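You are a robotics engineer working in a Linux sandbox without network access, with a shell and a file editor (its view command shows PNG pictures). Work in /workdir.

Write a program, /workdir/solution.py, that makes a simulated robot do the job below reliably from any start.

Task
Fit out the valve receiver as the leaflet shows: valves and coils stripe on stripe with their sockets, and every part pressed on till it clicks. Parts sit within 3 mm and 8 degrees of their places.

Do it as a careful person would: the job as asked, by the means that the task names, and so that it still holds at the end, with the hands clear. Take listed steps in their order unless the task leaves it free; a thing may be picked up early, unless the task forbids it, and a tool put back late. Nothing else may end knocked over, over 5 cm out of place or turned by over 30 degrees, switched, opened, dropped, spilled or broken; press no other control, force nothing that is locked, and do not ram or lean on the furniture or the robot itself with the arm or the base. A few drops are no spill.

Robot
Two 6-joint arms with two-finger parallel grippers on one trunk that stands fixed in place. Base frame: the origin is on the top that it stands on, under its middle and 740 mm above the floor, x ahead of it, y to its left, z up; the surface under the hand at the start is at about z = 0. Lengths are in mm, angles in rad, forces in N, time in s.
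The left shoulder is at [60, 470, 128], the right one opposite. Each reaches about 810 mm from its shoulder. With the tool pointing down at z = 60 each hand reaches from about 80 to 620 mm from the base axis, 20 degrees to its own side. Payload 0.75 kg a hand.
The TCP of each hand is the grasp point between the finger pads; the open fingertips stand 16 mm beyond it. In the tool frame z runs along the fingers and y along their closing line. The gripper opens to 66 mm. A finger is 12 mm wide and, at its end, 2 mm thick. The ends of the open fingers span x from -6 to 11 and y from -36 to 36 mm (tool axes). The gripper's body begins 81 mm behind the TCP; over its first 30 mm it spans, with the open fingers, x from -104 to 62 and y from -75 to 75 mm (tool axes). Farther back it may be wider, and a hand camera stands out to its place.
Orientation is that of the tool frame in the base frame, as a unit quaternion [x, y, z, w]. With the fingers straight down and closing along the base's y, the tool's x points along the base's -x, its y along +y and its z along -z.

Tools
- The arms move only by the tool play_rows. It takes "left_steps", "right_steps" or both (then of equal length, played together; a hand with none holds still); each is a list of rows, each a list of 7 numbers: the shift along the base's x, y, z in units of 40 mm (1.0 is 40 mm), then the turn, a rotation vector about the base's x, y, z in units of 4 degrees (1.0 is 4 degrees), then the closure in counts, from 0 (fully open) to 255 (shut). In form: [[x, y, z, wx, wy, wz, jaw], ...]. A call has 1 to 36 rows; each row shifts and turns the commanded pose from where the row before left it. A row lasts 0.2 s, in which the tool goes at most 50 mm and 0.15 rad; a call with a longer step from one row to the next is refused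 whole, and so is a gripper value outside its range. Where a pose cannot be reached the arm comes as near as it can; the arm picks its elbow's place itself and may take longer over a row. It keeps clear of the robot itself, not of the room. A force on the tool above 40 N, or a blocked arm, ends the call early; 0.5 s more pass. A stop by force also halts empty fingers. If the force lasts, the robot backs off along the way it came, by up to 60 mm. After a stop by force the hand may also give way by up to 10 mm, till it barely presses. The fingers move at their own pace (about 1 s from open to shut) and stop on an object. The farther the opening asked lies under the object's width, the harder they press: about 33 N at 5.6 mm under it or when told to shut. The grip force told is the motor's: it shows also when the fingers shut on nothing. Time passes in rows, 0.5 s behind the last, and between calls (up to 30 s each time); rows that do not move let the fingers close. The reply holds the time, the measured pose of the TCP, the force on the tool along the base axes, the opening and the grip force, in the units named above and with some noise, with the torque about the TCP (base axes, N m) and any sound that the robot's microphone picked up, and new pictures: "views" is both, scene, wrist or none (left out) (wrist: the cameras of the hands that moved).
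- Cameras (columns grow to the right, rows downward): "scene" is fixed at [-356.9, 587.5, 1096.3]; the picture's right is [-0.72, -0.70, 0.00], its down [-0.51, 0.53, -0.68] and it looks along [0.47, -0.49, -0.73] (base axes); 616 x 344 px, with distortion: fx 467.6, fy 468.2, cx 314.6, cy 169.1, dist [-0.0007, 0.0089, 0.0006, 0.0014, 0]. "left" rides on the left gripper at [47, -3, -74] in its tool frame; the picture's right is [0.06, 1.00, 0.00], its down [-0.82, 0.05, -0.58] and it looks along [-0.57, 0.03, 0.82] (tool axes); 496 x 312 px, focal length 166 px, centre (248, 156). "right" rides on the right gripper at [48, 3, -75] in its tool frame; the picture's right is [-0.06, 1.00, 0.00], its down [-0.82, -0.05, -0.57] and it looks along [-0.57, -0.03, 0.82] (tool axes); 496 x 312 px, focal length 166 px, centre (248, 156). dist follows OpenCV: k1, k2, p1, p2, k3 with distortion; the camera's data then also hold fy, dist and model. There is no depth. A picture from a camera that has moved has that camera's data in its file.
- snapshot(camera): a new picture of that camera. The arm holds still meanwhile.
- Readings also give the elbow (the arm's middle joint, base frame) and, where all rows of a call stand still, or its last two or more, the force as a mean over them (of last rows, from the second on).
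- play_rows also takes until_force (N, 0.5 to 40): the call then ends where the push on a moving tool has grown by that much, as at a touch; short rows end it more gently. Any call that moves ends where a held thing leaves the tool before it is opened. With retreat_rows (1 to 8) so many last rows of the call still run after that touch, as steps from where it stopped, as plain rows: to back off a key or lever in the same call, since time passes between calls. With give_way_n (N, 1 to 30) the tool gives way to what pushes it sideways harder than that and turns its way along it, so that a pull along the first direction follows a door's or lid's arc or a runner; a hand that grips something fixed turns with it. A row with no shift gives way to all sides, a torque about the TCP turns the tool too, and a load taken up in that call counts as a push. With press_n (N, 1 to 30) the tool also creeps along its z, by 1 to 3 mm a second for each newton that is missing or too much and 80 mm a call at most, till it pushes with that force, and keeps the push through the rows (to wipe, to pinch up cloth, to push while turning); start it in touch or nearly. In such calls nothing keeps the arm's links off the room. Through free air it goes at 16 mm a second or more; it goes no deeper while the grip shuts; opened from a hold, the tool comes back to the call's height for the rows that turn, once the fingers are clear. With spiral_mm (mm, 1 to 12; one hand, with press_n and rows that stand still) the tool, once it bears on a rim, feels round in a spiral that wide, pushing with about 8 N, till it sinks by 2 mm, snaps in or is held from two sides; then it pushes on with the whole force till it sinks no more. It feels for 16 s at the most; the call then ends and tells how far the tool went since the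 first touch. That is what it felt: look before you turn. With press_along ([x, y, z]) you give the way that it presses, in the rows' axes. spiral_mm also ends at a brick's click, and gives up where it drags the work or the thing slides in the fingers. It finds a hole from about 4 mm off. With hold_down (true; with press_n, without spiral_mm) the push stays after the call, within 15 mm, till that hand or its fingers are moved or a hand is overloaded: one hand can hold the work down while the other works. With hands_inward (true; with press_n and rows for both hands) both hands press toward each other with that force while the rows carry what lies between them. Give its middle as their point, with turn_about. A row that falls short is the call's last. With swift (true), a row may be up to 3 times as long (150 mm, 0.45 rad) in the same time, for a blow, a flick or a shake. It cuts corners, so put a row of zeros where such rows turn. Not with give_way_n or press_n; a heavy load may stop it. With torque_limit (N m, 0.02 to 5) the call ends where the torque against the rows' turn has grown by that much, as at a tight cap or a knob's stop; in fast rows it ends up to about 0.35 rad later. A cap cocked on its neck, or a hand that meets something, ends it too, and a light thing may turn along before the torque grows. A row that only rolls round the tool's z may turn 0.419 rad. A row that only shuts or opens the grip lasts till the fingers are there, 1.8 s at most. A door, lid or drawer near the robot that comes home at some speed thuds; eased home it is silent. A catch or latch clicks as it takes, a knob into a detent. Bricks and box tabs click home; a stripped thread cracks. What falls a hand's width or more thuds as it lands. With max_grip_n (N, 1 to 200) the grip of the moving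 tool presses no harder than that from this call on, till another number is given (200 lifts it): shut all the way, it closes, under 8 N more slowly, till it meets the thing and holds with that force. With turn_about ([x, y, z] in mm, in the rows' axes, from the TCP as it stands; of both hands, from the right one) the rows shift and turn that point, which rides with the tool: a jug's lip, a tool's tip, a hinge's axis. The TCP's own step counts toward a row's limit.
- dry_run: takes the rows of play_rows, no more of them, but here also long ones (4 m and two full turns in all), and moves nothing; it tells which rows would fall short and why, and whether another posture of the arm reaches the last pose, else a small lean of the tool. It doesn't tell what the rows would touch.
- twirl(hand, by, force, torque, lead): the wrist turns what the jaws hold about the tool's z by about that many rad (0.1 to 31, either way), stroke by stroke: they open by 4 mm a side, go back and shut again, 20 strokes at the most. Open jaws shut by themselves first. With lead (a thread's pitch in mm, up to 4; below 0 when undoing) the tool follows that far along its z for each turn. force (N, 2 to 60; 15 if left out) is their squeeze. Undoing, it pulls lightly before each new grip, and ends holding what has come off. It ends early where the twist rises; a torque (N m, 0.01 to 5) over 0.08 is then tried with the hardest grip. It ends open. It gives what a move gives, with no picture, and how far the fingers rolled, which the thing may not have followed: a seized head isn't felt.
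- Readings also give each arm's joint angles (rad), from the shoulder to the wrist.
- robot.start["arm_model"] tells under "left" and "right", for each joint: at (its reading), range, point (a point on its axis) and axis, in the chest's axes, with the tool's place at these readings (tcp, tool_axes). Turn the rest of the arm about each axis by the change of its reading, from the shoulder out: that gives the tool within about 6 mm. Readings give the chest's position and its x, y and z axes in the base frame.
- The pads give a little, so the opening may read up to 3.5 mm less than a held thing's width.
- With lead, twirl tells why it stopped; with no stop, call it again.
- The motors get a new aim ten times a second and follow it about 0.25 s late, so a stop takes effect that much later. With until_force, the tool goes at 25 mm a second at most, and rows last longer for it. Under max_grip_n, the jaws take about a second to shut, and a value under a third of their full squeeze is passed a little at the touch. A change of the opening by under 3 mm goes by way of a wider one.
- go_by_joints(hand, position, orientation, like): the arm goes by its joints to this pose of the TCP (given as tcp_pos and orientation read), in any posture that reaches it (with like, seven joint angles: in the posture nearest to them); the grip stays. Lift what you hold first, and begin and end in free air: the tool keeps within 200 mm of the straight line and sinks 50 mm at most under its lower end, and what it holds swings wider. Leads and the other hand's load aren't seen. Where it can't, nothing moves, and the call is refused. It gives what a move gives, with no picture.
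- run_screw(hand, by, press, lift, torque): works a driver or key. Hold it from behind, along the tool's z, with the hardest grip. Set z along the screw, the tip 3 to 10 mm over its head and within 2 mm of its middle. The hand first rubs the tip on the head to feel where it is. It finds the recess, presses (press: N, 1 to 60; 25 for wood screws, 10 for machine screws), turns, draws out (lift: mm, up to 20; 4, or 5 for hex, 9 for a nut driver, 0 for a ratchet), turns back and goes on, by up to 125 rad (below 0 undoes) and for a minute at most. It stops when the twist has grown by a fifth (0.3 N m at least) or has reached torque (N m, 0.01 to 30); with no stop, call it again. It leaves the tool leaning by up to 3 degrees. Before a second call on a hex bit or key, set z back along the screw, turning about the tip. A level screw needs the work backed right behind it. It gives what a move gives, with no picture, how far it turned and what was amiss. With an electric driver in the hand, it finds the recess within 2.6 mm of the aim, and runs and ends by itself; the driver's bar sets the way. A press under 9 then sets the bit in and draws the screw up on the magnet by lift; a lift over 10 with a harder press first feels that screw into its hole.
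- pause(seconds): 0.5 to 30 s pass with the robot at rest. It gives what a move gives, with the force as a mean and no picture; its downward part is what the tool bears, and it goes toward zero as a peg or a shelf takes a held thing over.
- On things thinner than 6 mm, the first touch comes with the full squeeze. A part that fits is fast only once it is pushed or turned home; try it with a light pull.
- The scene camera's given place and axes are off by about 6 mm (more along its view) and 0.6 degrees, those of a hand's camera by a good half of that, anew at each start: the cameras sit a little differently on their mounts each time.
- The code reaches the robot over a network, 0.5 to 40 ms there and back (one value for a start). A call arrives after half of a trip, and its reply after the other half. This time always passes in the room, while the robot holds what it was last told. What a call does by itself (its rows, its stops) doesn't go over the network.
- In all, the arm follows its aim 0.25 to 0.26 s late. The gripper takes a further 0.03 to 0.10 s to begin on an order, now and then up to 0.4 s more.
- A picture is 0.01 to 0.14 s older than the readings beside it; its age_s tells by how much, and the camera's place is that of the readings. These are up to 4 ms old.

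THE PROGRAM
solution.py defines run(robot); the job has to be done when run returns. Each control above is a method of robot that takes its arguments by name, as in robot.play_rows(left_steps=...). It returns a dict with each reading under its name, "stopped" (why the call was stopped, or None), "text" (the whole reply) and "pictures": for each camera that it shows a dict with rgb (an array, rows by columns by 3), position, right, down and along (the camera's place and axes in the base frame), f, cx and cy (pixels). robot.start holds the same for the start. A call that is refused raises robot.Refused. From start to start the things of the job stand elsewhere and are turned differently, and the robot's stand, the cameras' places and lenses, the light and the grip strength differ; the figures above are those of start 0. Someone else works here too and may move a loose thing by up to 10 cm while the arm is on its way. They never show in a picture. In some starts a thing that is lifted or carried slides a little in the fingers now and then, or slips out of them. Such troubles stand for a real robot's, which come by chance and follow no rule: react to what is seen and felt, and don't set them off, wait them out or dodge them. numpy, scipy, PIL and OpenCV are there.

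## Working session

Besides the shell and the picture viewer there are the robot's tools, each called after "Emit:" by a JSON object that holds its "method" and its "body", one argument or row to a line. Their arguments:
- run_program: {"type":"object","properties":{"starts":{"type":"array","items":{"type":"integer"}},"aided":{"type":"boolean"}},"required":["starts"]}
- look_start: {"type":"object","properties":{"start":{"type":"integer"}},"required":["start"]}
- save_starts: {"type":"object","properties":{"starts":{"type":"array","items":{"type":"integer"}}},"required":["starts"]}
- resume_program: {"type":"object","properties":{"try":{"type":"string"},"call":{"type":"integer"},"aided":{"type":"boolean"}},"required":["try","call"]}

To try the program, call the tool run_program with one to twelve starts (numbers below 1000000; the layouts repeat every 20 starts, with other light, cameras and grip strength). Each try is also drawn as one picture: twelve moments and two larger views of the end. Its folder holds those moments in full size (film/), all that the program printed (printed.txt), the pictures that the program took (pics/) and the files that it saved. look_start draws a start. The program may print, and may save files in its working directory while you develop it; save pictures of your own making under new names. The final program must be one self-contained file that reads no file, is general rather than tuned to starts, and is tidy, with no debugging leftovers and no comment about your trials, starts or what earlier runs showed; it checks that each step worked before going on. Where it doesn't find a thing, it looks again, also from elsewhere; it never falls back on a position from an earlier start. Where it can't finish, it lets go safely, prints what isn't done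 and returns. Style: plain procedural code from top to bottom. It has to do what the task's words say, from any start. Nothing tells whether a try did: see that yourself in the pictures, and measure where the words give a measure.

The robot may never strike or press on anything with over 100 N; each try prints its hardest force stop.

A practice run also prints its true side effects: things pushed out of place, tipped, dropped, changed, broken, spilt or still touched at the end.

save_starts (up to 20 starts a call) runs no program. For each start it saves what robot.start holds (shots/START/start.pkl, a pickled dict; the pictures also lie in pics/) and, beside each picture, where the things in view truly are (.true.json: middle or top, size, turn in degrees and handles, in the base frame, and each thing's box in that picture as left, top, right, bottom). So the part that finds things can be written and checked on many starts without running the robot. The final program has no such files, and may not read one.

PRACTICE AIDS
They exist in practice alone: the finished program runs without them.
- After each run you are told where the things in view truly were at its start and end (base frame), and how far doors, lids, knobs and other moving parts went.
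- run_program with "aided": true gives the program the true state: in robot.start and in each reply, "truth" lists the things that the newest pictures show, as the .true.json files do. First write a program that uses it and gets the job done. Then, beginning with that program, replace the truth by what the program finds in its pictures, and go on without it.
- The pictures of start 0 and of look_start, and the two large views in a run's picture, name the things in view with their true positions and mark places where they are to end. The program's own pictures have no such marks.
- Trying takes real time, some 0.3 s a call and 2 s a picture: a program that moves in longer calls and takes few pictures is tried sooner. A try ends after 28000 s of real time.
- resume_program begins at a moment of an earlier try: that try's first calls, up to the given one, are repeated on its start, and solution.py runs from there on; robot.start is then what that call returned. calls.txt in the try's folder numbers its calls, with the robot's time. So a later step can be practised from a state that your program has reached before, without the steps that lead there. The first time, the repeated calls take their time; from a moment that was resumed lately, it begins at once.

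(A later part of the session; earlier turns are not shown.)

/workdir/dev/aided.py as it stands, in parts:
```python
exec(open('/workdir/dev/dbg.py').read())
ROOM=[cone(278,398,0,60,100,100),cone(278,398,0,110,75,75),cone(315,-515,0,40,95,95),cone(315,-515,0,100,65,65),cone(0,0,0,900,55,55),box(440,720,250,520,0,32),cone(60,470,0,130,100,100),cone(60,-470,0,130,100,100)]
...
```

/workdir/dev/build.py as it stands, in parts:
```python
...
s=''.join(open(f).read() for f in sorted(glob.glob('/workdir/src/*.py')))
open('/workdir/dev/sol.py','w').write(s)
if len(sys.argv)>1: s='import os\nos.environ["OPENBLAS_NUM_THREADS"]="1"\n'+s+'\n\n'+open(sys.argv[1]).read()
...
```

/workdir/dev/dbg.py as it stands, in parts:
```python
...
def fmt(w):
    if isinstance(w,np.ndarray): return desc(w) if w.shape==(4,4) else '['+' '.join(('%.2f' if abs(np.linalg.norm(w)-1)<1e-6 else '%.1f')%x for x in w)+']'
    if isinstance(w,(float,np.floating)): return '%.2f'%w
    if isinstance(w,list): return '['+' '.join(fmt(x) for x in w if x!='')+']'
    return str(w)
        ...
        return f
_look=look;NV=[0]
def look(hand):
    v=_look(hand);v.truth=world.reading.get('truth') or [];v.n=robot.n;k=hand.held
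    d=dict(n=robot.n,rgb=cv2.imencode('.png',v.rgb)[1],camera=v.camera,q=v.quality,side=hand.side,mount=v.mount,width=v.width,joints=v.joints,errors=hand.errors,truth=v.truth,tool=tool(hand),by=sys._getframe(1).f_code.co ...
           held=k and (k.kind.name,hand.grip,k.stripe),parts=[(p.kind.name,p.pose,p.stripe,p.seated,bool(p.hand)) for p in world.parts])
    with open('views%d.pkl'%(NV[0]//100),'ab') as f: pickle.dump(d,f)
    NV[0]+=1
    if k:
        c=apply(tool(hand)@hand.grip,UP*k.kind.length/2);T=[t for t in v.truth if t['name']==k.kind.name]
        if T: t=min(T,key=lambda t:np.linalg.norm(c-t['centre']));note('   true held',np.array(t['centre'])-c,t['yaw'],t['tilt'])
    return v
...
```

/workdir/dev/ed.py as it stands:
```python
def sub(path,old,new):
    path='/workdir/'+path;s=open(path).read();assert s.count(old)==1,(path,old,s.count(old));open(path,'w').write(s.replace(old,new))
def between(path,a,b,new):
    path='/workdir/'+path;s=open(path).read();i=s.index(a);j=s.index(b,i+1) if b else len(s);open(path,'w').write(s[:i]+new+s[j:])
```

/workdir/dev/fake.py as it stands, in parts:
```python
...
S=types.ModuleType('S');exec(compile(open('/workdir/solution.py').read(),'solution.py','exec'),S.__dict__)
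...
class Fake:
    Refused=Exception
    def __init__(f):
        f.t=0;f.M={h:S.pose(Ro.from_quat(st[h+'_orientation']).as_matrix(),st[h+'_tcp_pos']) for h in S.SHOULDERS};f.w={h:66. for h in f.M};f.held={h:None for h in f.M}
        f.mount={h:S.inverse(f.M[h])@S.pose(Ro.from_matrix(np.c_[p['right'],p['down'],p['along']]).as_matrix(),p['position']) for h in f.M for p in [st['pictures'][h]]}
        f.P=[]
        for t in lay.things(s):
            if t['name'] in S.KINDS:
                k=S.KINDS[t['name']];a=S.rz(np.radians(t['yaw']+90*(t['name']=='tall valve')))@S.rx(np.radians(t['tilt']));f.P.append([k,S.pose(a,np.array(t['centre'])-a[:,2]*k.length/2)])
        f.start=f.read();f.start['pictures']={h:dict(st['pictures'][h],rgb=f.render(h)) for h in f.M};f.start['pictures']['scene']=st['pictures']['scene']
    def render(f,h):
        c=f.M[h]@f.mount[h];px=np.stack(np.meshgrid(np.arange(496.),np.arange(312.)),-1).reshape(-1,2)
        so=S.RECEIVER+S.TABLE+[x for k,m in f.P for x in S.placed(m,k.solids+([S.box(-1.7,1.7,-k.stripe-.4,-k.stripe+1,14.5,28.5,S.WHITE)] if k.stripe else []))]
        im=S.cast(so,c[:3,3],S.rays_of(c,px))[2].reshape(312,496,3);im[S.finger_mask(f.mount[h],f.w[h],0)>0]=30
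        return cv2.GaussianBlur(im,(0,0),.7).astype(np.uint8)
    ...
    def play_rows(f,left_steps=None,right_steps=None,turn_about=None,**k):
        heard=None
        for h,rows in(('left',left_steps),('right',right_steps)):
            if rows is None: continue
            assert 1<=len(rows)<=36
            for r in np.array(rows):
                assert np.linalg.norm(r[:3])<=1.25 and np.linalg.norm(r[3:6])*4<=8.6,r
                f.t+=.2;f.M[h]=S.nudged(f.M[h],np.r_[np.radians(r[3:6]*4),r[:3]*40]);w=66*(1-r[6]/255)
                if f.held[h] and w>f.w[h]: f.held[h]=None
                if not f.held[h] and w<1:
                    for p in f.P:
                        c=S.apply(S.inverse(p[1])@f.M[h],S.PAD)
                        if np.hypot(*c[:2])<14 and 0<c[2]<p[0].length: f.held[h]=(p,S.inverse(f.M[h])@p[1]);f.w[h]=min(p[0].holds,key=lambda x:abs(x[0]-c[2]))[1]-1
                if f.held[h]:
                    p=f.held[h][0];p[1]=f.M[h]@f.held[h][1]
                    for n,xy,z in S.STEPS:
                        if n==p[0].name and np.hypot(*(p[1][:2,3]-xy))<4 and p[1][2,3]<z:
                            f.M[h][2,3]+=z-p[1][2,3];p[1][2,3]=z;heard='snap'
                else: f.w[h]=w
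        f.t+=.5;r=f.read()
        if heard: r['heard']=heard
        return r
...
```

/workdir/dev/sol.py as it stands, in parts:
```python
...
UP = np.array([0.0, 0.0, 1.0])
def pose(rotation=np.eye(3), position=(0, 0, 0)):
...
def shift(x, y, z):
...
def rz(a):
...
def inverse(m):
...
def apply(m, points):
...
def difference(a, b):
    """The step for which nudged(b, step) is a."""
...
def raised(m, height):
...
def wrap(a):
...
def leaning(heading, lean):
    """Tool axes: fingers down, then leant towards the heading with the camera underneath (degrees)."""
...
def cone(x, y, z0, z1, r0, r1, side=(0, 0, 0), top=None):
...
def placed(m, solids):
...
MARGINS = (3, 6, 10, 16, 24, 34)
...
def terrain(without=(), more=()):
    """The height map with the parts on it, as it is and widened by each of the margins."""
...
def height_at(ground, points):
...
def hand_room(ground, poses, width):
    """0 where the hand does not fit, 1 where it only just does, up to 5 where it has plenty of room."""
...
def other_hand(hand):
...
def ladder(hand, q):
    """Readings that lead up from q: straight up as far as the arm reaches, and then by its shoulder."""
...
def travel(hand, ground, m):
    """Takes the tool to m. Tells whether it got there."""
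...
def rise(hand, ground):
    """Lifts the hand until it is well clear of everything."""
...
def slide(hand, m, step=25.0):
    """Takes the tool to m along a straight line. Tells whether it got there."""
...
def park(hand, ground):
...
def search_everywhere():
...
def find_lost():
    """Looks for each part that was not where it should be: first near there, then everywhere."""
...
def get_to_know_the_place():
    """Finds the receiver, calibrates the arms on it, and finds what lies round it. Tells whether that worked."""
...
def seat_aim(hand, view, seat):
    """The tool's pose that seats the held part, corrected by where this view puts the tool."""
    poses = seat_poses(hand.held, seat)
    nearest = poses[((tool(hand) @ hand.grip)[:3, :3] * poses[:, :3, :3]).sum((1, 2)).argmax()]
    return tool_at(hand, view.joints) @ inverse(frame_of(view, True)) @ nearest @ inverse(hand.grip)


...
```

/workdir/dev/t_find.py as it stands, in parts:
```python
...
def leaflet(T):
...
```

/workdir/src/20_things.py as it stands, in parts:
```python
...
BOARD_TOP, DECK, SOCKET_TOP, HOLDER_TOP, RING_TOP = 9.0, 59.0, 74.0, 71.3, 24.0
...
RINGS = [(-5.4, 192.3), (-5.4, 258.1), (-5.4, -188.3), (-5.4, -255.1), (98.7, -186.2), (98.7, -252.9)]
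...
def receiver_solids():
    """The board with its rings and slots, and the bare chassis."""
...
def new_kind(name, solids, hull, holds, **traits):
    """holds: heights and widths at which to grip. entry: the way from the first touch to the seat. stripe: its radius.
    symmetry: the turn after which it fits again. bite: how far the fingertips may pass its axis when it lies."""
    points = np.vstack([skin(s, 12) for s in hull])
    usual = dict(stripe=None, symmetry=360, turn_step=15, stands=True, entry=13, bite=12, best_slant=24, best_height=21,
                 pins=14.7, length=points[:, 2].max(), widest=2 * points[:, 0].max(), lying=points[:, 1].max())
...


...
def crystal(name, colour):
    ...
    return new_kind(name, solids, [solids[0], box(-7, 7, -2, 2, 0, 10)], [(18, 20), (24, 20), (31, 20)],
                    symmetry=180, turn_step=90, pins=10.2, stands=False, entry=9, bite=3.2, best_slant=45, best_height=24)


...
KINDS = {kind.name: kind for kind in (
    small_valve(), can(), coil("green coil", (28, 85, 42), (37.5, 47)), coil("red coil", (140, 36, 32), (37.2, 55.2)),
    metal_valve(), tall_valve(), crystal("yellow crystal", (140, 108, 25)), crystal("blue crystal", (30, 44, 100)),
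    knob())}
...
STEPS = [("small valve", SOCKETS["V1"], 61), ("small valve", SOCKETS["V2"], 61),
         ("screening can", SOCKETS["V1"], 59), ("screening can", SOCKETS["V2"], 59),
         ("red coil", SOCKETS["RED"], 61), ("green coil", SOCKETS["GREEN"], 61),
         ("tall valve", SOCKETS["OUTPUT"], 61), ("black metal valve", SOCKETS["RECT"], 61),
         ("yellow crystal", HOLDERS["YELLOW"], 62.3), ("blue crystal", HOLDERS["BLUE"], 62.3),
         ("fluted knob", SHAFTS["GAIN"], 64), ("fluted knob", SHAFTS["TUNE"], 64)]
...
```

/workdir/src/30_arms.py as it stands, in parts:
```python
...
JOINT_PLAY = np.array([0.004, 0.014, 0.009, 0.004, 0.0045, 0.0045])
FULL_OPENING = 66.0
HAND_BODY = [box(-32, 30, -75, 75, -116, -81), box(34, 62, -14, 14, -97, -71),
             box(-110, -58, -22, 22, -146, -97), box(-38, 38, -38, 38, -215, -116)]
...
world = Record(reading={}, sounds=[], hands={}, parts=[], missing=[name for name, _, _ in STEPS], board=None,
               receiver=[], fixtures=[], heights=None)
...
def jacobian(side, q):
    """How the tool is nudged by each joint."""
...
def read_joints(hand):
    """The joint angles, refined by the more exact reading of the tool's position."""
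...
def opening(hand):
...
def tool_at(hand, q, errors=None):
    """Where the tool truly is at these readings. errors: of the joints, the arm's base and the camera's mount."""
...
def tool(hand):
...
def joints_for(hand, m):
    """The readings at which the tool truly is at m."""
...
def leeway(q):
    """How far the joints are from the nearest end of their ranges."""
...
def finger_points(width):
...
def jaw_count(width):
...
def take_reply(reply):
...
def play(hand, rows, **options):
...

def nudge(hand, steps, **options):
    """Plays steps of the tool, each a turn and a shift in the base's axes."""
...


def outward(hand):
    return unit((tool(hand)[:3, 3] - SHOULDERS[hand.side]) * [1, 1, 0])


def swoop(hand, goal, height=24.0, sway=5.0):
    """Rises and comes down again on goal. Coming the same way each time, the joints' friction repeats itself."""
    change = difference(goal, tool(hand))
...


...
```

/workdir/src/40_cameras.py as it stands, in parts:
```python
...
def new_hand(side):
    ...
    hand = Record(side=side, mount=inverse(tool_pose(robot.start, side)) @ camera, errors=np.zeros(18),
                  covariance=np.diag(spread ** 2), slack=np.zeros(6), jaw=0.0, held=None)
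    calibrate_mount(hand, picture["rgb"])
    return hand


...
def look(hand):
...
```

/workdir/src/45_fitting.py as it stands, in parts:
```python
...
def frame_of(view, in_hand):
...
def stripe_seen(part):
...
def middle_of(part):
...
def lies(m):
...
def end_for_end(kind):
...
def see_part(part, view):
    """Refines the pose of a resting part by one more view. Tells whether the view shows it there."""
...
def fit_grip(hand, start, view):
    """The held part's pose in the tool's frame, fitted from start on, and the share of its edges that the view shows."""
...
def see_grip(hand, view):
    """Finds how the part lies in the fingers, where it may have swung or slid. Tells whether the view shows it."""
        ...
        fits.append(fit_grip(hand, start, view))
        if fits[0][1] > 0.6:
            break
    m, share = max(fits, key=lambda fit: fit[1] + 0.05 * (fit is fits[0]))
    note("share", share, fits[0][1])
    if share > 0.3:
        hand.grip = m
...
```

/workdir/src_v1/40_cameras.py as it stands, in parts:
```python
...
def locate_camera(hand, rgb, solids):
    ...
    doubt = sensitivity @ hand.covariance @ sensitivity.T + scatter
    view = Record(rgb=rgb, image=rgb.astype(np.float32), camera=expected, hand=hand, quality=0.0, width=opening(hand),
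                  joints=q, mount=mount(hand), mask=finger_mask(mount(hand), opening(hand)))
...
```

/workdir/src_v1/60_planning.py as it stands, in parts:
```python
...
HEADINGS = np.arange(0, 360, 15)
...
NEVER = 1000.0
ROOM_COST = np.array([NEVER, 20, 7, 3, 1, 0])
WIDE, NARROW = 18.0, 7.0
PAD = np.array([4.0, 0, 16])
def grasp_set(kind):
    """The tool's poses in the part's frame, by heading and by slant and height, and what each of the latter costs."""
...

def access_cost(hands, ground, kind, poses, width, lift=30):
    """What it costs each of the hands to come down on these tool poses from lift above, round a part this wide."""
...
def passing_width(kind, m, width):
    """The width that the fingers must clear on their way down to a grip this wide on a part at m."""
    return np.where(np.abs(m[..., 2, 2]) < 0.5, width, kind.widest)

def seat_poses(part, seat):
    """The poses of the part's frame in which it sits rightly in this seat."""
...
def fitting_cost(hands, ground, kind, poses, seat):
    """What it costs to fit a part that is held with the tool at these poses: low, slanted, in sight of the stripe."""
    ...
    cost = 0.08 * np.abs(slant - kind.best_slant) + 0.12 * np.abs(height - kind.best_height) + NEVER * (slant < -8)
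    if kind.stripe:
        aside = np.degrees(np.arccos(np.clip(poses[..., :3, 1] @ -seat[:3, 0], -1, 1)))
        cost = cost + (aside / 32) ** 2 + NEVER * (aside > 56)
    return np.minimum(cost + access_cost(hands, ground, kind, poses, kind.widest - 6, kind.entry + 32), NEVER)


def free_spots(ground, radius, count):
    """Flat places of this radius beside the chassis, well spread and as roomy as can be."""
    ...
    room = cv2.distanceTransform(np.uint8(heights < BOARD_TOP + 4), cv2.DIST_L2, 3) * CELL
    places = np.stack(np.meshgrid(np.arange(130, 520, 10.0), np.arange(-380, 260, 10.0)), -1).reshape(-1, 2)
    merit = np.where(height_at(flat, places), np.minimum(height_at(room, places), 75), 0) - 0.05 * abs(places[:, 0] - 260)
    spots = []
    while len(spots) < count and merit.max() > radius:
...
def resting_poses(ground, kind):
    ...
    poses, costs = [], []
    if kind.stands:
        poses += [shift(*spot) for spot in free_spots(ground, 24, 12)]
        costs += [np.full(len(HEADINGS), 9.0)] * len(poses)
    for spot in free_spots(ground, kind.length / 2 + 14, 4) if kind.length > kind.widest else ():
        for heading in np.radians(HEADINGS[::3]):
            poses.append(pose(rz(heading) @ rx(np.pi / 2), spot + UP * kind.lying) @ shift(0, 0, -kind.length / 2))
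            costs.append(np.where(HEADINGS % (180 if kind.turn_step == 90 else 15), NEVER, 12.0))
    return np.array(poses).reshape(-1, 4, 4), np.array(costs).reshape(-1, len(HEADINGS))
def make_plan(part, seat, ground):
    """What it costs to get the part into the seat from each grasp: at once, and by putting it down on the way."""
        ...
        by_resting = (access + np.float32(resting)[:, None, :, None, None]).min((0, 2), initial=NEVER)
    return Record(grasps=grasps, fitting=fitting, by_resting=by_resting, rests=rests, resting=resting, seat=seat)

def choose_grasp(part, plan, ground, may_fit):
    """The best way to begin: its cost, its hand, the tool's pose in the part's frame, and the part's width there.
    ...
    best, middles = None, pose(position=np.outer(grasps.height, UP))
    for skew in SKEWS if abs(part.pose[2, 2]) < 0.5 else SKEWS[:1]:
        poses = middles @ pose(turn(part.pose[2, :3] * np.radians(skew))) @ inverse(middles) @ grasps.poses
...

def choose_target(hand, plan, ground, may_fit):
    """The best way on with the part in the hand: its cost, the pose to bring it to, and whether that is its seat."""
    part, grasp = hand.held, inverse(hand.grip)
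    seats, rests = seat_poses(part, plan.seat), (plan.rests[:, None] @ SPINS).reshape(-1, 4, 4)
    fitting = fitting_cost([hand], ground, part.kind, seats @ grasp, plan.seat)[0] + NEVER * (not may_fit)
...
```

```bash
cd /workdir; cat > src/70_handling.py <<'E'
# ---------------------------------------------------------------- picking up, putting down and pressing home

TOUCH, FIRM = 6.0, 22.0
# where to try for a hole next, forwards and sideways from where it is seen
SEARCH = ((0, 0), (0, 0), (1.5, 0), (-1.5, 0), (0, 1.5), (0, -1.5))


def note(*words):
    pass


def offset(hand, aim):
    """How the held part, or else the tool, lies against where the tool's pose aim would put it."""
    return difference(tool(hand) @ hand.grip, aim @ hand.grip)


def come_down(hand, goal, tolerance, sway=5.0):
    """Brings the tool over goal within the tolerance, a little above it. Tells whether that worked."""
    for attempt in range(6):
        if not swoop(hand, raised(goal, 4 if attempt else 8), sway):
            return False
        off = offset(hand, goal)
        note("swoop", off[3:], np.degrees(off[:3]), hand.idle)
        if max(np.hypot(*off[3:5]) / tolerance, off[5] / 14, np.linalg.norm(off[:3]) / 0.03) < 1 + 0.2 * attempt:
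            return True
    return False


def lower(hand, goal, slack):
    """Goes on down to within slack of goal's height, unless something bears the hand. Returns the height left."""
    above = offset(hand, goal)[5]
    for _ in range(14):
        if above < slack:
            break
        if above > 28:
            step = 12
            slide(hand, raised(goal, above - step), 6.0)
        else:
            step = np.clip(0.8 * above, 2.5, 6)
            nudge(hand, [move(-UP * step / 2)] * 2 + [STILL])
        before, above = above, offset(hand, goal)[5]
        note("lower", offset(hand, goal)[3:], push(hand))
        if push(hand) > TOUCH and before - above < 0.6 * step or world.reading["stopped"]:
            break
    return above


def rock(hand, step, radius, twist):
    """Shifts the held part by step while its foot goes round a circle and it twists about the upright."""
    a = np.radians(np.arange(0, 360, 60))
    circle = np.c_[0 * a, 0 * a, twist * np.sin(a), radius * np.cos(a), radius * np.sin(a), 0 * a]
    nudge(hand, np.diff(np.vstack([STILL, circle, STILL]), axis=0) + move(step) / 7,
          turn_about=list(tool(hand)[:3, :3] @ hand.grip[:3, 3]))


def feel_in(hand, aim, inside):
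    """Lowers the held part, and rubs it round lightly if it is borne too soon. Tells whether it got below inside."""
    lower(hand, aim, min(inside - 2, 4))
    for rub in range(3):
        off = offset(hand, aim)
        if off[5] < inside or off[5] > 28 or clicked():
            break
        rock(hand, np.r_[-0.7 * off[3:5], np.clip(push(hand) - TOUCH - 1, -4, 3)], 2 + rub, 0.07 + 0.035 * rub)
        note("rub", offset(hand, aim)[3:], np.degrees(offset(hand, aim)[:3]), push(hand))
    return offset(hand, aim)[5] < inside


def clicked():
    heard = [sound for sound in world.sounds if any(word in sound for word in ("snap", "click", "pop"))]
    return bool(heard) and "pop" not in heard[-1]


def push_home(hand, aim):
    """Rocks the part down until it clicks or the push is firm, then eases off. A push alone would spread the arm, so
    it also pulls inwards."""
    stroke = 4 * (UP + 0.37 * outward(hand))
    for _ in range(9):
        if clicked() or push(hand) > FIRM or offset(hand, aim)[5] < -5 or world.reading["stopped"]:
            break
        rock(hand, -stroke, 1.5, 0.04)
        note("push", offset(hand, aim)[3:], np.degrees(offset(hand, aim)[:3]), push(hand), world.sounds)
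    for _ in range(6):
        if push(hand) > 2 * TOUCH:
            nudge(hand, [move(stroke), STILL])


def holds_fast(hand, seat):
    """Pulls at the part with a grip so light that it slips on a part that has clicked home. Tells whether it did."""
    nudge(hand, [STILL] * 4, max_grip_n=2)
    before = tool(hand)
    for _ in range(6):
        if tool(hand)[2, 3] < before[2, 3] + 6:
            nudge(hand, [move(3 * UP)] * 2 + [STILL])
    view = look(hand)
    frame = frame_of(view, True)
    fits = [fit_grip(hand, start, view) for start in (hand.grip, inverse(frame) @ before @ hand.grip)]
    hand.grip = max(fits, key=lambda fit: fit[1])[0]
    note("pulled", tool(hand)[2, 3] - before[2, 3], [(frame @ m)[:3, 3] - seat[:3, 3] for m, _ in fits], [s for _, s in fits], world.sounds)
    return np.linalg.norm((frame @ hand.grip)[:3, 3] - seat[:3, 3]) < 4.5


def roomiest(ground, kind, m, width):
    """The opening, and the tool's pose at or just above m, that leave the fingers the most room."""
    options = [(min(width + more, FULL_OPENING), raised(m, lift * kind.bite), penalty + 3 * lift)
               for more, penalty in ((32, 0), (WIDE, 0.4), (12, 1.2), (NARROW, 2.5)) for lift in (0, 0.15, 0.3, 0.45)]
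    return min(options, key=lambda option: ROOM_COST[hand_room(ground, option[1], option[0])] + option[2])[:2]


def look_before(hand, ground, m):
    """Takes the open hand to where its camera overlooks the grasp m. Tells whether it got there."""
    poses = [raised(m @ shift(10, 0, -back), lift) for lift in (0, 25, 50) for back in (60, 85)]
    poses = np.concatenate([poses, tool_at(hand, ladder(hand, joints_for(hand, m))[3:])])
    good = (leeway(joints_for(hand, poses)) > 0.01) & (hand_room(ground, poses, FULL_OPENING) >= 4)
    hand.jaw = 0.0
    return good.any() and travel(hand, ground, poses[good.argmax()])


def still_there(part, hand):
    """Looks at the part. Tells whether it lies about as it was thought to."""
    before = part.pose
    part.lost = not see_part(part, look(hand)) and not part.trusted
    change = difference(part.pose, before)
    note("seen", change[3:], np.degrees(change[:3]), "stripe", part.evidence.max(), np.degrees(part.stripe), part.ends)
    return not part.lost and np.linalg.norm(change[3:]) < 9 and np.linalg.norm(change[:3]) < 0.3


def let_go(hand, width):
    """Opens the fingers and lifts the hand clear."""
    part = hand.held
    set_opening(hand, width)
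    hand.held, hand.grip, part.hand, part.views = None, np.eye(4), None, []
    rise(hand, terrain())


def lose(hand):
    """Lets go of a part that has slipped out of the fingers or will not stay as it is, to be looked for."""
    part = hand.held
    part.pose, part.lost = tool(hand) @ hand.grip, True
    part.pose[2, 3] = 0
    let_go(hand, FULL_OPENING)


def check_grip(hand):
    """Looks how the part lies in the fingers. Returns the view, or None if the part has slipped out."""
    view = look(hand)
    if opening(hand) < 0.4 * min(width for _, width in hand.held.kind.holds):
        lose(hand)
        return None
    see_grip(hand, view)
    note("grip", view.quality, opening(hand), hand.grip[:3, 3], hand.grip[:3, 2], "stripe", hand.held.evidence.max(), np.degrees(hand.held.stripe))
    return view


def pick_up(part, choice):
    """Grips the part and lifts it. Tells whether it hangs in the fingers."""
    hand, ground = choice.hand, terrain([part])
    width, goal = roomiest(ground, part.kind, part.pose @ choice.approach, choice.passing)
    hand.jaw = jaw_count(width)
    if not travel(hand, terrain(), raised(goal, 28)) or not still_there(part, hand):
        return False
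    width, goal = roomiest(ground, part.kind, part.pose @ choice.approach, choice.passing)
    hand.jaw, part.trusted = jaw_count(width), False
    note("pick", "open", width, "pose", part.pose[:3, 3], part.pose[:3, 2])
    sway = 5 if lies(part.pose) else np.clip((width - choice.passing) / 2 - 5, 0, 5)
    if not come_down(hand, goal, 1.8, sway) or lower(hand, goal, 1) > 1 + 0.4 * part.kind.bite:
        rise(hand, terrain())
        return False
    grip = inverse(choice.grasp) @ choice.approach @ inverse(tool(hand)) @ part.pose
    set_opening(hand, 0)
    hand.held, part.hand = part, hand
    hand.grip = shift(0, -apply(grip, apply(choice.grasp, PAD) * UP)[1], 0) @ grip
    note("shut", opening(hand), "expected", choice.width)
    if not choice.width - 6 < opening(hand) < choice.width + 4:
        let_go(hand, width)
        return False
    rise(hand, ground)
    return check_grip(hand) is not None


def line_up(hand, ground, view, poses, entry, tolerance):
    """Brings the held part just over the nearest of these poses. Returns the tool's pose that would put it there, going
    by the view, or None if it cannot be done."""
    kind = hand.held.kind
    nearest = poses[((tool(hand) @ hand.grip)[:3, :3] * poses[:, :3, :3]).sum((1, 2)).argmax()]
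    aim = tool_at(hand, view.joints) @ inverse(frame_of(view, True)) @ nearest @ inverse(hand.grip)
    free = hand_room(ground, raised(aim, 2), opening(hand)) > 0 and leeway(joints_for(hand, aim)) > 0
    note("line up", aim, free)
    return aim if free and come_down(hand, raised(aim, entry + 2), tolerance) else None


def put_down(hand, ground, m):
    """Sets the held part down in the pose m, which may be in a ring. Tells whether that worked."""
    part, entry = hand.held, 0 if lies(m) else height_at(ground[..., 0], m[:3, 3]) - m[2, 3]
    if not travel(hand, ground, raised(m, entry + 24) @ inverse(hand.grip)):
        return False
    for _ in range(3):
        view = check_grip(hand)
        aim = view and line_up(hand, ground, view, m[None], entry, 1.5 if entry else 4)
        if aim is None:
            return False
        if feel_in(hand, aim, 6) and lower(hand, aim, 1) < 5:
            note("down", offset(hand, aim)[3:], np.degrees(offset(hand, aim)[:3]), push(hand))
            part.pose = shift(*offset(hand, aim)[3:5] * (not entry), 0) @ m
            let_go(hand, roomiest(ground, part.kind, aim, part.kind.widest)[0])
            return True
        slide(hand, raised(aim, entry + 18), 8.0)
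    return False


def lay_aside(hand):
    """Sets the held part down on any free place, however it lies in the fingers."""
    ground = terrain()
    points = np.vstack([apply(hand.grip, hand.held.kind.points), finger_points(FULL_OPENING)])
    for spot in free_spots(ground, 40, 10):
        for heading in (0, 45, -45, 90, -90):
            m = pose(leaning(heading, 0), spot + UP * points[:, 2].max())
            if hand_room(ground, raised(m, 2), FULL_OPENING) > 2 and travel(hand, ground, raised(m, 20)):
                swoop(hand, raised(m, 12), 0)
                lower(hand, m, 1)
                return lose(hand)
    lose(hand)


def leave_seated(hand, ground, aim, seat):
    """Lets go of the part that has been pressed home, and looks whether it stays there."""
    part = hand.held
    part.pose, world.sounds = pose((aim @ hand.grip)[:3, :3], seat[:3, 3]), []
    seated = part.pose
    let_go(hand, roomiest(ground, part.kind, aim, part.kind.widest - 2)[0])
    see_part(part, look(hand))
    note("left", difference(part.pose, seated)[3:], np.degrees(difference(part.pose, seated)[:3]))
    part.lost = any("pop" in sound for sound in world.sounds)
    if not part.lost and np.linalg.norm(middle_of(part) - apply(seated, UP * part.kind.length / 2)) < 7:
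        part.pose, part.seated = seated, True


def press_home(hand, ground, seat):
    """Fits the held part into its seat and lets go of it, or else keeps it in the hand."""
    part, kind, barred = hand.held, hand.held.kind, 0
    poses = seat_poses(part, seat) @ inverse(hand.grip)
    if not travel(hand, ground, raised(poses[fitting_cost([hand], ground, kind, poses, seat)[0].argmin()], kind.entry + 22)):
        return
    for forwards, sideways in SEARCH:
        view = check_grip(hand)
        if view is None or kind.stripe and not stripe_seen(part):
            return
        across = tool(hand)[:3, 1] * [1, 1, 0]
        place = shift(*sideways * across + forwards * np.cross(across, UP)) @ seat
        aim = line_up(hand, ground, view, seat_poses(part, place), kind.entry, 1.0)
        if aim is None:
            return
        world.sounds = []
        if feel_in(hand, aim, min(kind.entry - 3.5, 7.5)):
            push_home(hand, aim)
            if clicked() and offset(hand, aim)[5] < 5 or holds_fast(hand, seat):
                return leave_seated(hand, ground, aim, seat)
            set_opening(hand, 0)
        barred += offset(hand, aim)[5] > 60
        slide(hand, raised(aim, kind.entry + 18), 8.0)
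        if barred == 2:  # only the closed end of a can is borne so high
            hand.grip = hand.grip @ end_for_end(kind)
            return


E
cat > src/90_run.py <<'E'
# ---------------------------------------------------------------- the job

STUCK = 70.0


def seat_of(step):
    _, place, height = STEPS[step]
    return world.board @ pose(rz(-np.pi / 2), (*place, height))


def steps_for(part):
    return [step for step, (name, _, _) in enumerate(STEPS) if name == part.kind.name]


def loose_parts():
    return [part for part in world.parts if not part.seated and not part.lost]


def carry_on(hand, plan, may_fit):
    """Brings the held part to its seat or, failing that, to a resting place."""
    part = hand.held
    if abs(wrap(part.stripe - plan.stripe)) > 0.2:
        plan = make_plan(part, plan.seat, plan.ground)
    for _ in range(5):
        target = choose_target(hand, plan, may_fit and (stripe_seen(part) or not part.kind.stripe))
        note("target", target.cost, target.fits, target.pose[:3, 3], target.pose[:3, 2])
        if target.cost >= NEVER:
            break
        if target.fits:
            press_home(hand, terrain(), plan.seat)
            may_fit = False
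        elif not put_down(hand, terrain(), target.pose):
            plan.resting[np.linalg.norm(plan.rests[:, :3, 3] - target.pose[:3, 3], axis=1) < 1] += 20
        if not hand.held or check_grip(hand) is None:
            return
    lay_aside(hand)


def move_part(part, plan, may_fit):
    """Picks the part up once, and fits it or puts it down where it is better placed."""
    choice = choose_grasp(part, plan, terrain([part]), may_fit)
    hand = choice.hand
    note("choice", part.kind.name, choice.cost, hand.side, part.pose @ choice.approach, apply(choice.grasp, PAD)[2])
    park(other_hand(hand), terrain())
    if look_before(hand, terrain(), part.pose @ choice.approach):
        if not still_there(part, hand) or may_fit and abs(wrap(part.stripe - plan.stripe)) > 0.25:
            return
        if pick_up(part, choice):
            part.failures = []
            return carry_on(hand, plan, may_fit)
    part.failures.append((hand.side, choice.grasp))


def clear_ahead(step):
    """Moves those parts out that will be hard to get at once the parts before them are fitted."""
    for _ in range(5):
        find_lost()
        urgent = []
        for part in loose_parts():
            last = steps_for(part)[-1]
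            fitted = [s for k in range(step, last) for s in placed(seat_of(k), KINDS[STEPS[k][0]].hull)]
            later = terrain([other for other in loose_parts() if steps_for(other)[-1] <= last], fitted)
            grasps = grasp_set(part.kind)
            if not fitted or access_cost(list(world.hands.values()), later, part.kind, part.pose @ grasps.poses,
                                         passing_width(part.kind, part.pose, grasps.width)).min() < 4:
                continue
            plan = make_plan(part, seat_of(last), terrain([part], fitted))
            cost = choose_grasp(part, plan, terrain([part]), False).cost
            if cost < min(choose_grasp(part, plan, later, True).cost - 3, STUCK):
                urgent.append((cost, part, plan))
        if not urgent:
            return
        note("early")
        move_part(*min(urgent, key=lambda option: option[0])[1:], False)


def make_room(part, plan, cost):
    """Moves a neighbour away if that makes the part much easier to take. Tells whether there was one."""
    place = part.pose[:3, 3]
    near = [other for other in loose_parts() if other is not part and np.linalg.norm(other.pose[:3, 3] - place) < 190]
    near.sort(key=lambda other: np.linalg.norm(other.pose[:3, 3] - place))
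    for group in [[other] for other in near] + [near]:
        if choose_grasp(part, plan, terrain([part] + group), True).cost < min(cost - 14, STUCK):
            for other in group:
                ground = terrain([other], [cone(place[0], place[1], 0, 100, 90, 90)])
                other_plan = make_plan(other, seat_of(steps_for(other)[-1]), ground)
                if choose_grasp(other, other_plan, terrain([other]), False).cost < STUCK:
                    note("make room")
                    move_part(other, other_plan, False)
                    return True
    return False


def fit_step(step):
    """Fits one part of the leaflet. Tells whether that worked."""
    searches = 0
    for _ in range(16):
        find_lost()
        options = [(choose_grasp(part, plan, plan.ground, True).cost, part, plan) for part in loose_parts()
                   if step in steps_for(part) for plan in [make_plan(part, seat_of(step), terrain([part]))]]
        cost, part, plan = min(options, key=lambda option: option[0], default=(NEVER, None, None))
        if part and cost > 30 and make_room(part, plan, cost):
            continue
        if cost < NEVER:
            move_part(part, plan, True)
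            if part.seated:
                return True
        elif searches < 2:
            searches += 1
            if part:
                part.lost = True
            else:
                search_everywhere()
        else:
            break
    return False


def fit_out(done):
    """Takes the leaflet's steps in order, noting those that are done. Nothing goes over an empty seat."""
    for step, (name, place, _) in enumerate(STEPS):
        if all(earlier in done for earlier in range(step) if STEPS[earlier][1] == place):
            clear_ahead(step)
            note("STEP", step, name)
            if fit_step(step):
                done.append(step)


def run(given_robot):
    global robot
    robot, done = given_robot, []
    take_reply(robot.start)
    try:
        if get_to_know_the_place():
            fit_out(done)
    except robot.Refused as refusal:
        print("The robot refused a call:", refusal)
    for hand in world.hands.values():
        if hand.held:
            lay_aside(hand)
        park(hand, terrain())
    undone = [name for step, (name, _, _) in enumerate(STEPS) if step not in done]
    print("Not fitted: " + ", ".join(undone) if undone else "Every part is pressed home.")
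E
cat > /tmp/e.py <<'E'
import sys;sys.path.insert(0,'/workdir/dev')
from ed import *
between('src/30_arms.py','def nudge','def outward','''def move(step):
    return np.r_[0, 0, 0, step]


def nudge(hand, steps, **options):
    """Plays steps of the tool, each a turn and a shift in the base's axes."""
    rows = []
    for step in steps:
        count = int(max(np.linalg.norm(step[:3]) / 0.135, np.linalg.norm(step[3:]) / 30)) + 1
        rows += [[*step[3:] / 40 / count, *np.degrees(step[:3]) / 4 / count, hand.jaw]] * count
    return play(hand, rows, **options)


def push(hand):
    """How much more the tool is borne than when it last came down freely."""
    return world.reading[hand.side + "_ft_force"][2] - hand.idle


''')
between('src/30_arms.py','def swoop',None,'''def swoop(hand, goal, sway):
    """Rises and comes down again on goal; coming the same way each time, the joints' friction repeats itself. Tells
    whether the tool got near."""
    way = joints_for(hand, np.array([raised(tool(hand), SWOOP), raised(goal, SWOOP), goal]))
    if leeway(way).min() < -0.03 or np.abs(way - read_joints(hand)).max() > 0.8:
        return False
    up, aside = move(UP * SWOOP), move(np.cross(UP, outward(hand)) * sway)
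    nudge(hand, [up, difference(goal, tool(hand)) + aside, -aside - up / 4] + [-up / 4] * 3 + [STILL])
    hand.slack = np.clip(np.linalg.solve(jacobian(hand.side, read_joints(hand)), -up), -JOINT_PLAY, JOINT_PLAY)
    hand.idle += push(hand)
    return not world.reading["stopped"] and np.linalg.norm(tool(hand)[:3, 3] - goal[:3, 3]) < 26


def set_opening(hand, width):
    hand.jaw = jaw_count(width)
    nudge(hand, [STILL] * 2, max_grip_n=200)


''')
sub('src/30_arms.py','FULL_OPENING = 66.0\n','FULL_OPENING, SWOOP, STILL = 66.0, 24.0, np.zeros(6)\n')
sub('src/40_cameras.py','slack=np.zeros(6), jaw=0.0, held=None)','slack=np.zeros(6), idle=0.0, jaw=0.0, held=None, grip=np.eye(4))')
sub('src/45_fitting.py','''        if fits[0][1] > 0.6:
            break
''','''        if fits[0][1] > 0.6:
            break
    else:
        fits += [fit_grip(hand, hand.grip @ end_for_end(part.kind), view)] * (part.kind.turn_step == 90)
''')
between('src/60_planning.py','    places = np.stack(np.meshgrid(np.arange(130, 520','    spots = []','''    places = np.dstack(np.meshgrid(np.arange(-240, 150, 10), np.arange(-320, 321, 10))).reshape(-1, 2)
    places, handy = places + world.board[:2, 3], -0.05 * np.abs(places[:, 0] + 110)
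    merit = np.where(height_at(flat, places), np.minimum(height_at(room, places), 75), 0) + handy
''')
sub('src/60_planning.py','''    if kind.stands:
        poses += [shift(*spot) for spot in free_spots(ground, 24, 12)]
        costs += [np.full(len(HEADINGS), 9.0)] * len(poses)
''','''    if kind.stripe:
        rings = apply(world.board, [(x, y, RING_TOP - kind.pins) for x, y in RINGS])
        poses += [shift(*ring) for ring in rings if height_at(ground, ring)[MARGINS.index(24) + 1] < RING_TOP + 1]
    elif kind.pins < 1:
        poses += [shift(*spot) for spot in free_spots(ground, 24, 12)]
    costs += [np.full(len(HEADINGS), 8.0)] * len(poses)
''')
sub('src/60_planning.py','NEVER, 12.0))','NEVER, 13.0))')
sub('src/60_planning.py','np.abs(m[..., 2, 2]) < 0.5, width','lies(m), width')
sub('src/60_planning.py','SKEWS if abs(part.pose[2, 2]) < 0.5 else','SKEWS if lies(part.pose) else')
sub('src/60_planning.py','width, lift=30):','width, lift=38):')
sub('src/60_planning.py','resting=resting, seat=seat)','resting=resting, seat=seat,\n                  ground=ground, stripe=part.stripe)')
sub('src/60_planning.py','def choose_target(hand, plan, ground, may_fit):','def choose_target(hand, plan, may_fit):')
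sub('src/60_planning.py','    part, grasp = hand.held, inverse(hand.grip)\n','    part, grasp, ground = hand.held, inverse(hand.grip), plan.ground\n')
sub('src/20_things.py','turn_step=15, stands=True, entry','turn_step=15, entry')
sub('src/20_things.py','pins=10.2, stands=False, ','pins=10.2, ')
sub('src/70_handling.py','''    kind = hand.held.kind
    nearest = poses''','''    nearest = poses''')
sub('dev/dbg.py',"rgb=cv2.imencode('.png',v.rgb)[1]","rgb=cv2.imencode('.png',v.image.astype(np.uint8))[1],board=world.board")
sub('dev/dbg.py',"width=v.width","width=opening(hand)")
sub('dev/dbg.py',"by=sys._getframe(1).f_code.co_name","by=sys._getframe(1).f_code.co_name+'/'+sys._getframe(2).f_code.co_name")
sub('dev/dbg.py',"    if isinstance(w,list):","    if isinstance(w,(list,tuple)):")
sub('dev/dbg.py',"        c=apply(tool(hand)@hand.grip,UP*k.kind.length/2);","        c=apply(TRUE()@tool(hand)@hand.grip,UP*k.kind.length/2);")
sub('dev/dbg.py',"_look=look;","def TRUE(): return shift(374,-64,0)@inverse(world.board)\n_look=look;")
sub('dev/fake.py',"so=S.RECEIVER+S.TABLE+","so=S.placed(S.shift(374,-64,0),S.receiver_solids())+S.placed(S.shift(565,-64,0),S.LEAFLET)+S.TABLE+")
sub('dev/fake.py',"np.hypot(*(p[1][:2,3]-xy))<4 and p[1][2,3]<z:","np.hypot(*(p[1][:2,3]-xy-[374,-64]))<4 and p[1][2,3]<z:")
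sub('dev/fake.py',"Refused=Exception","Refused=KeyboardInterrupt")
E
python3 /tmp/e.py; python3 dev/build.py dev/dbg.py; cd dev; time timeout 560 python3 fake.py 2 2>&1 | tail -20; grep -v "true held" /tmp/fake/notes.txt | cut -c1-260 | head -70
```

```text
, in snapshot
    def snapshot(f,camera): return dict(pictures={camera:dict(rgb=f.render(camera))},truth=f.read()['truth'],stopped=None)
                                                                  ~~~~~~~~^^^^^^^^
  File "/workdir/dev/fake.py", line 19, in render
    c=f.M[h]@f.mount[h];px=np.stack(np.meshgrid(np.arange(496.),np.arange(312.)),-1).reshape(-1,2)
      ~~~^^^
KeyError: 'scene'

real 6 cpu 9 calls 4 views 1 seated 0
3 5 meet left 0.66
Traceback (most recent call last):
  File "solution.py", line 2165, in run
    try: _run(Log(r))
         ~~~~^^^^^^^^
  File "solution.py", line 2119, in run
    if get_to_know_the_place():
       ~~~~~~~~~~~~~~~~~~~~~^^
  File "solution.py", line 1545, in get_to_know_the_place
    picture = robot.snapshot(camera="scene")["pictures"]["scene"]
              ~~~~~~~~~~~~~~^^^^^^^^^^^^^^^^
  File "solution.py", line 2146, in f
    r=getattr(s.r,n)(**k);s.n+=1
  File "/workdir/dev/fake.py", line 30, in snapshot
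    def snapshot(f,camera): return dict(pictures={camera:dict(rgb=f.render(camera))},truth=f.read()['truth'],stopped=None)
                                                                  ~~~~~~~~^^^^^^^^
  File "/workdir/dev/fake.py", line 19, in render
    c=f.M[h]@f.mount[h];px=np.stack(np.meshgrid(np.arange(496.),np.arange(312.)),-1).reshape(-1,2)
      ~~~^^^
KeyError: 'scene'
4 8 END
real	0m6.986s
user	0m8.749s
sys	0m0.277s
```

```bash
cd /workdir; wc -l src/*.py dev/dbg.py dev/fake.py
```

```text
   227 src/10_geometry.py
   138 src/20_things.py
   203 src/30_arms.py
   233 src/40_cameras.py
   103 src/43_colours.py
   154 src/45_fitting.py
   130 src/50_travel.py
    72 src/55_survey.py
   175 src/57_finding.py
   123 src/58_room.py
   162 src/60_planning.py
   263 src/70_handling.py
   143 src/90_run.py
    37 dev/dbg.py
    53 dev/fake.py
  2216 total
```

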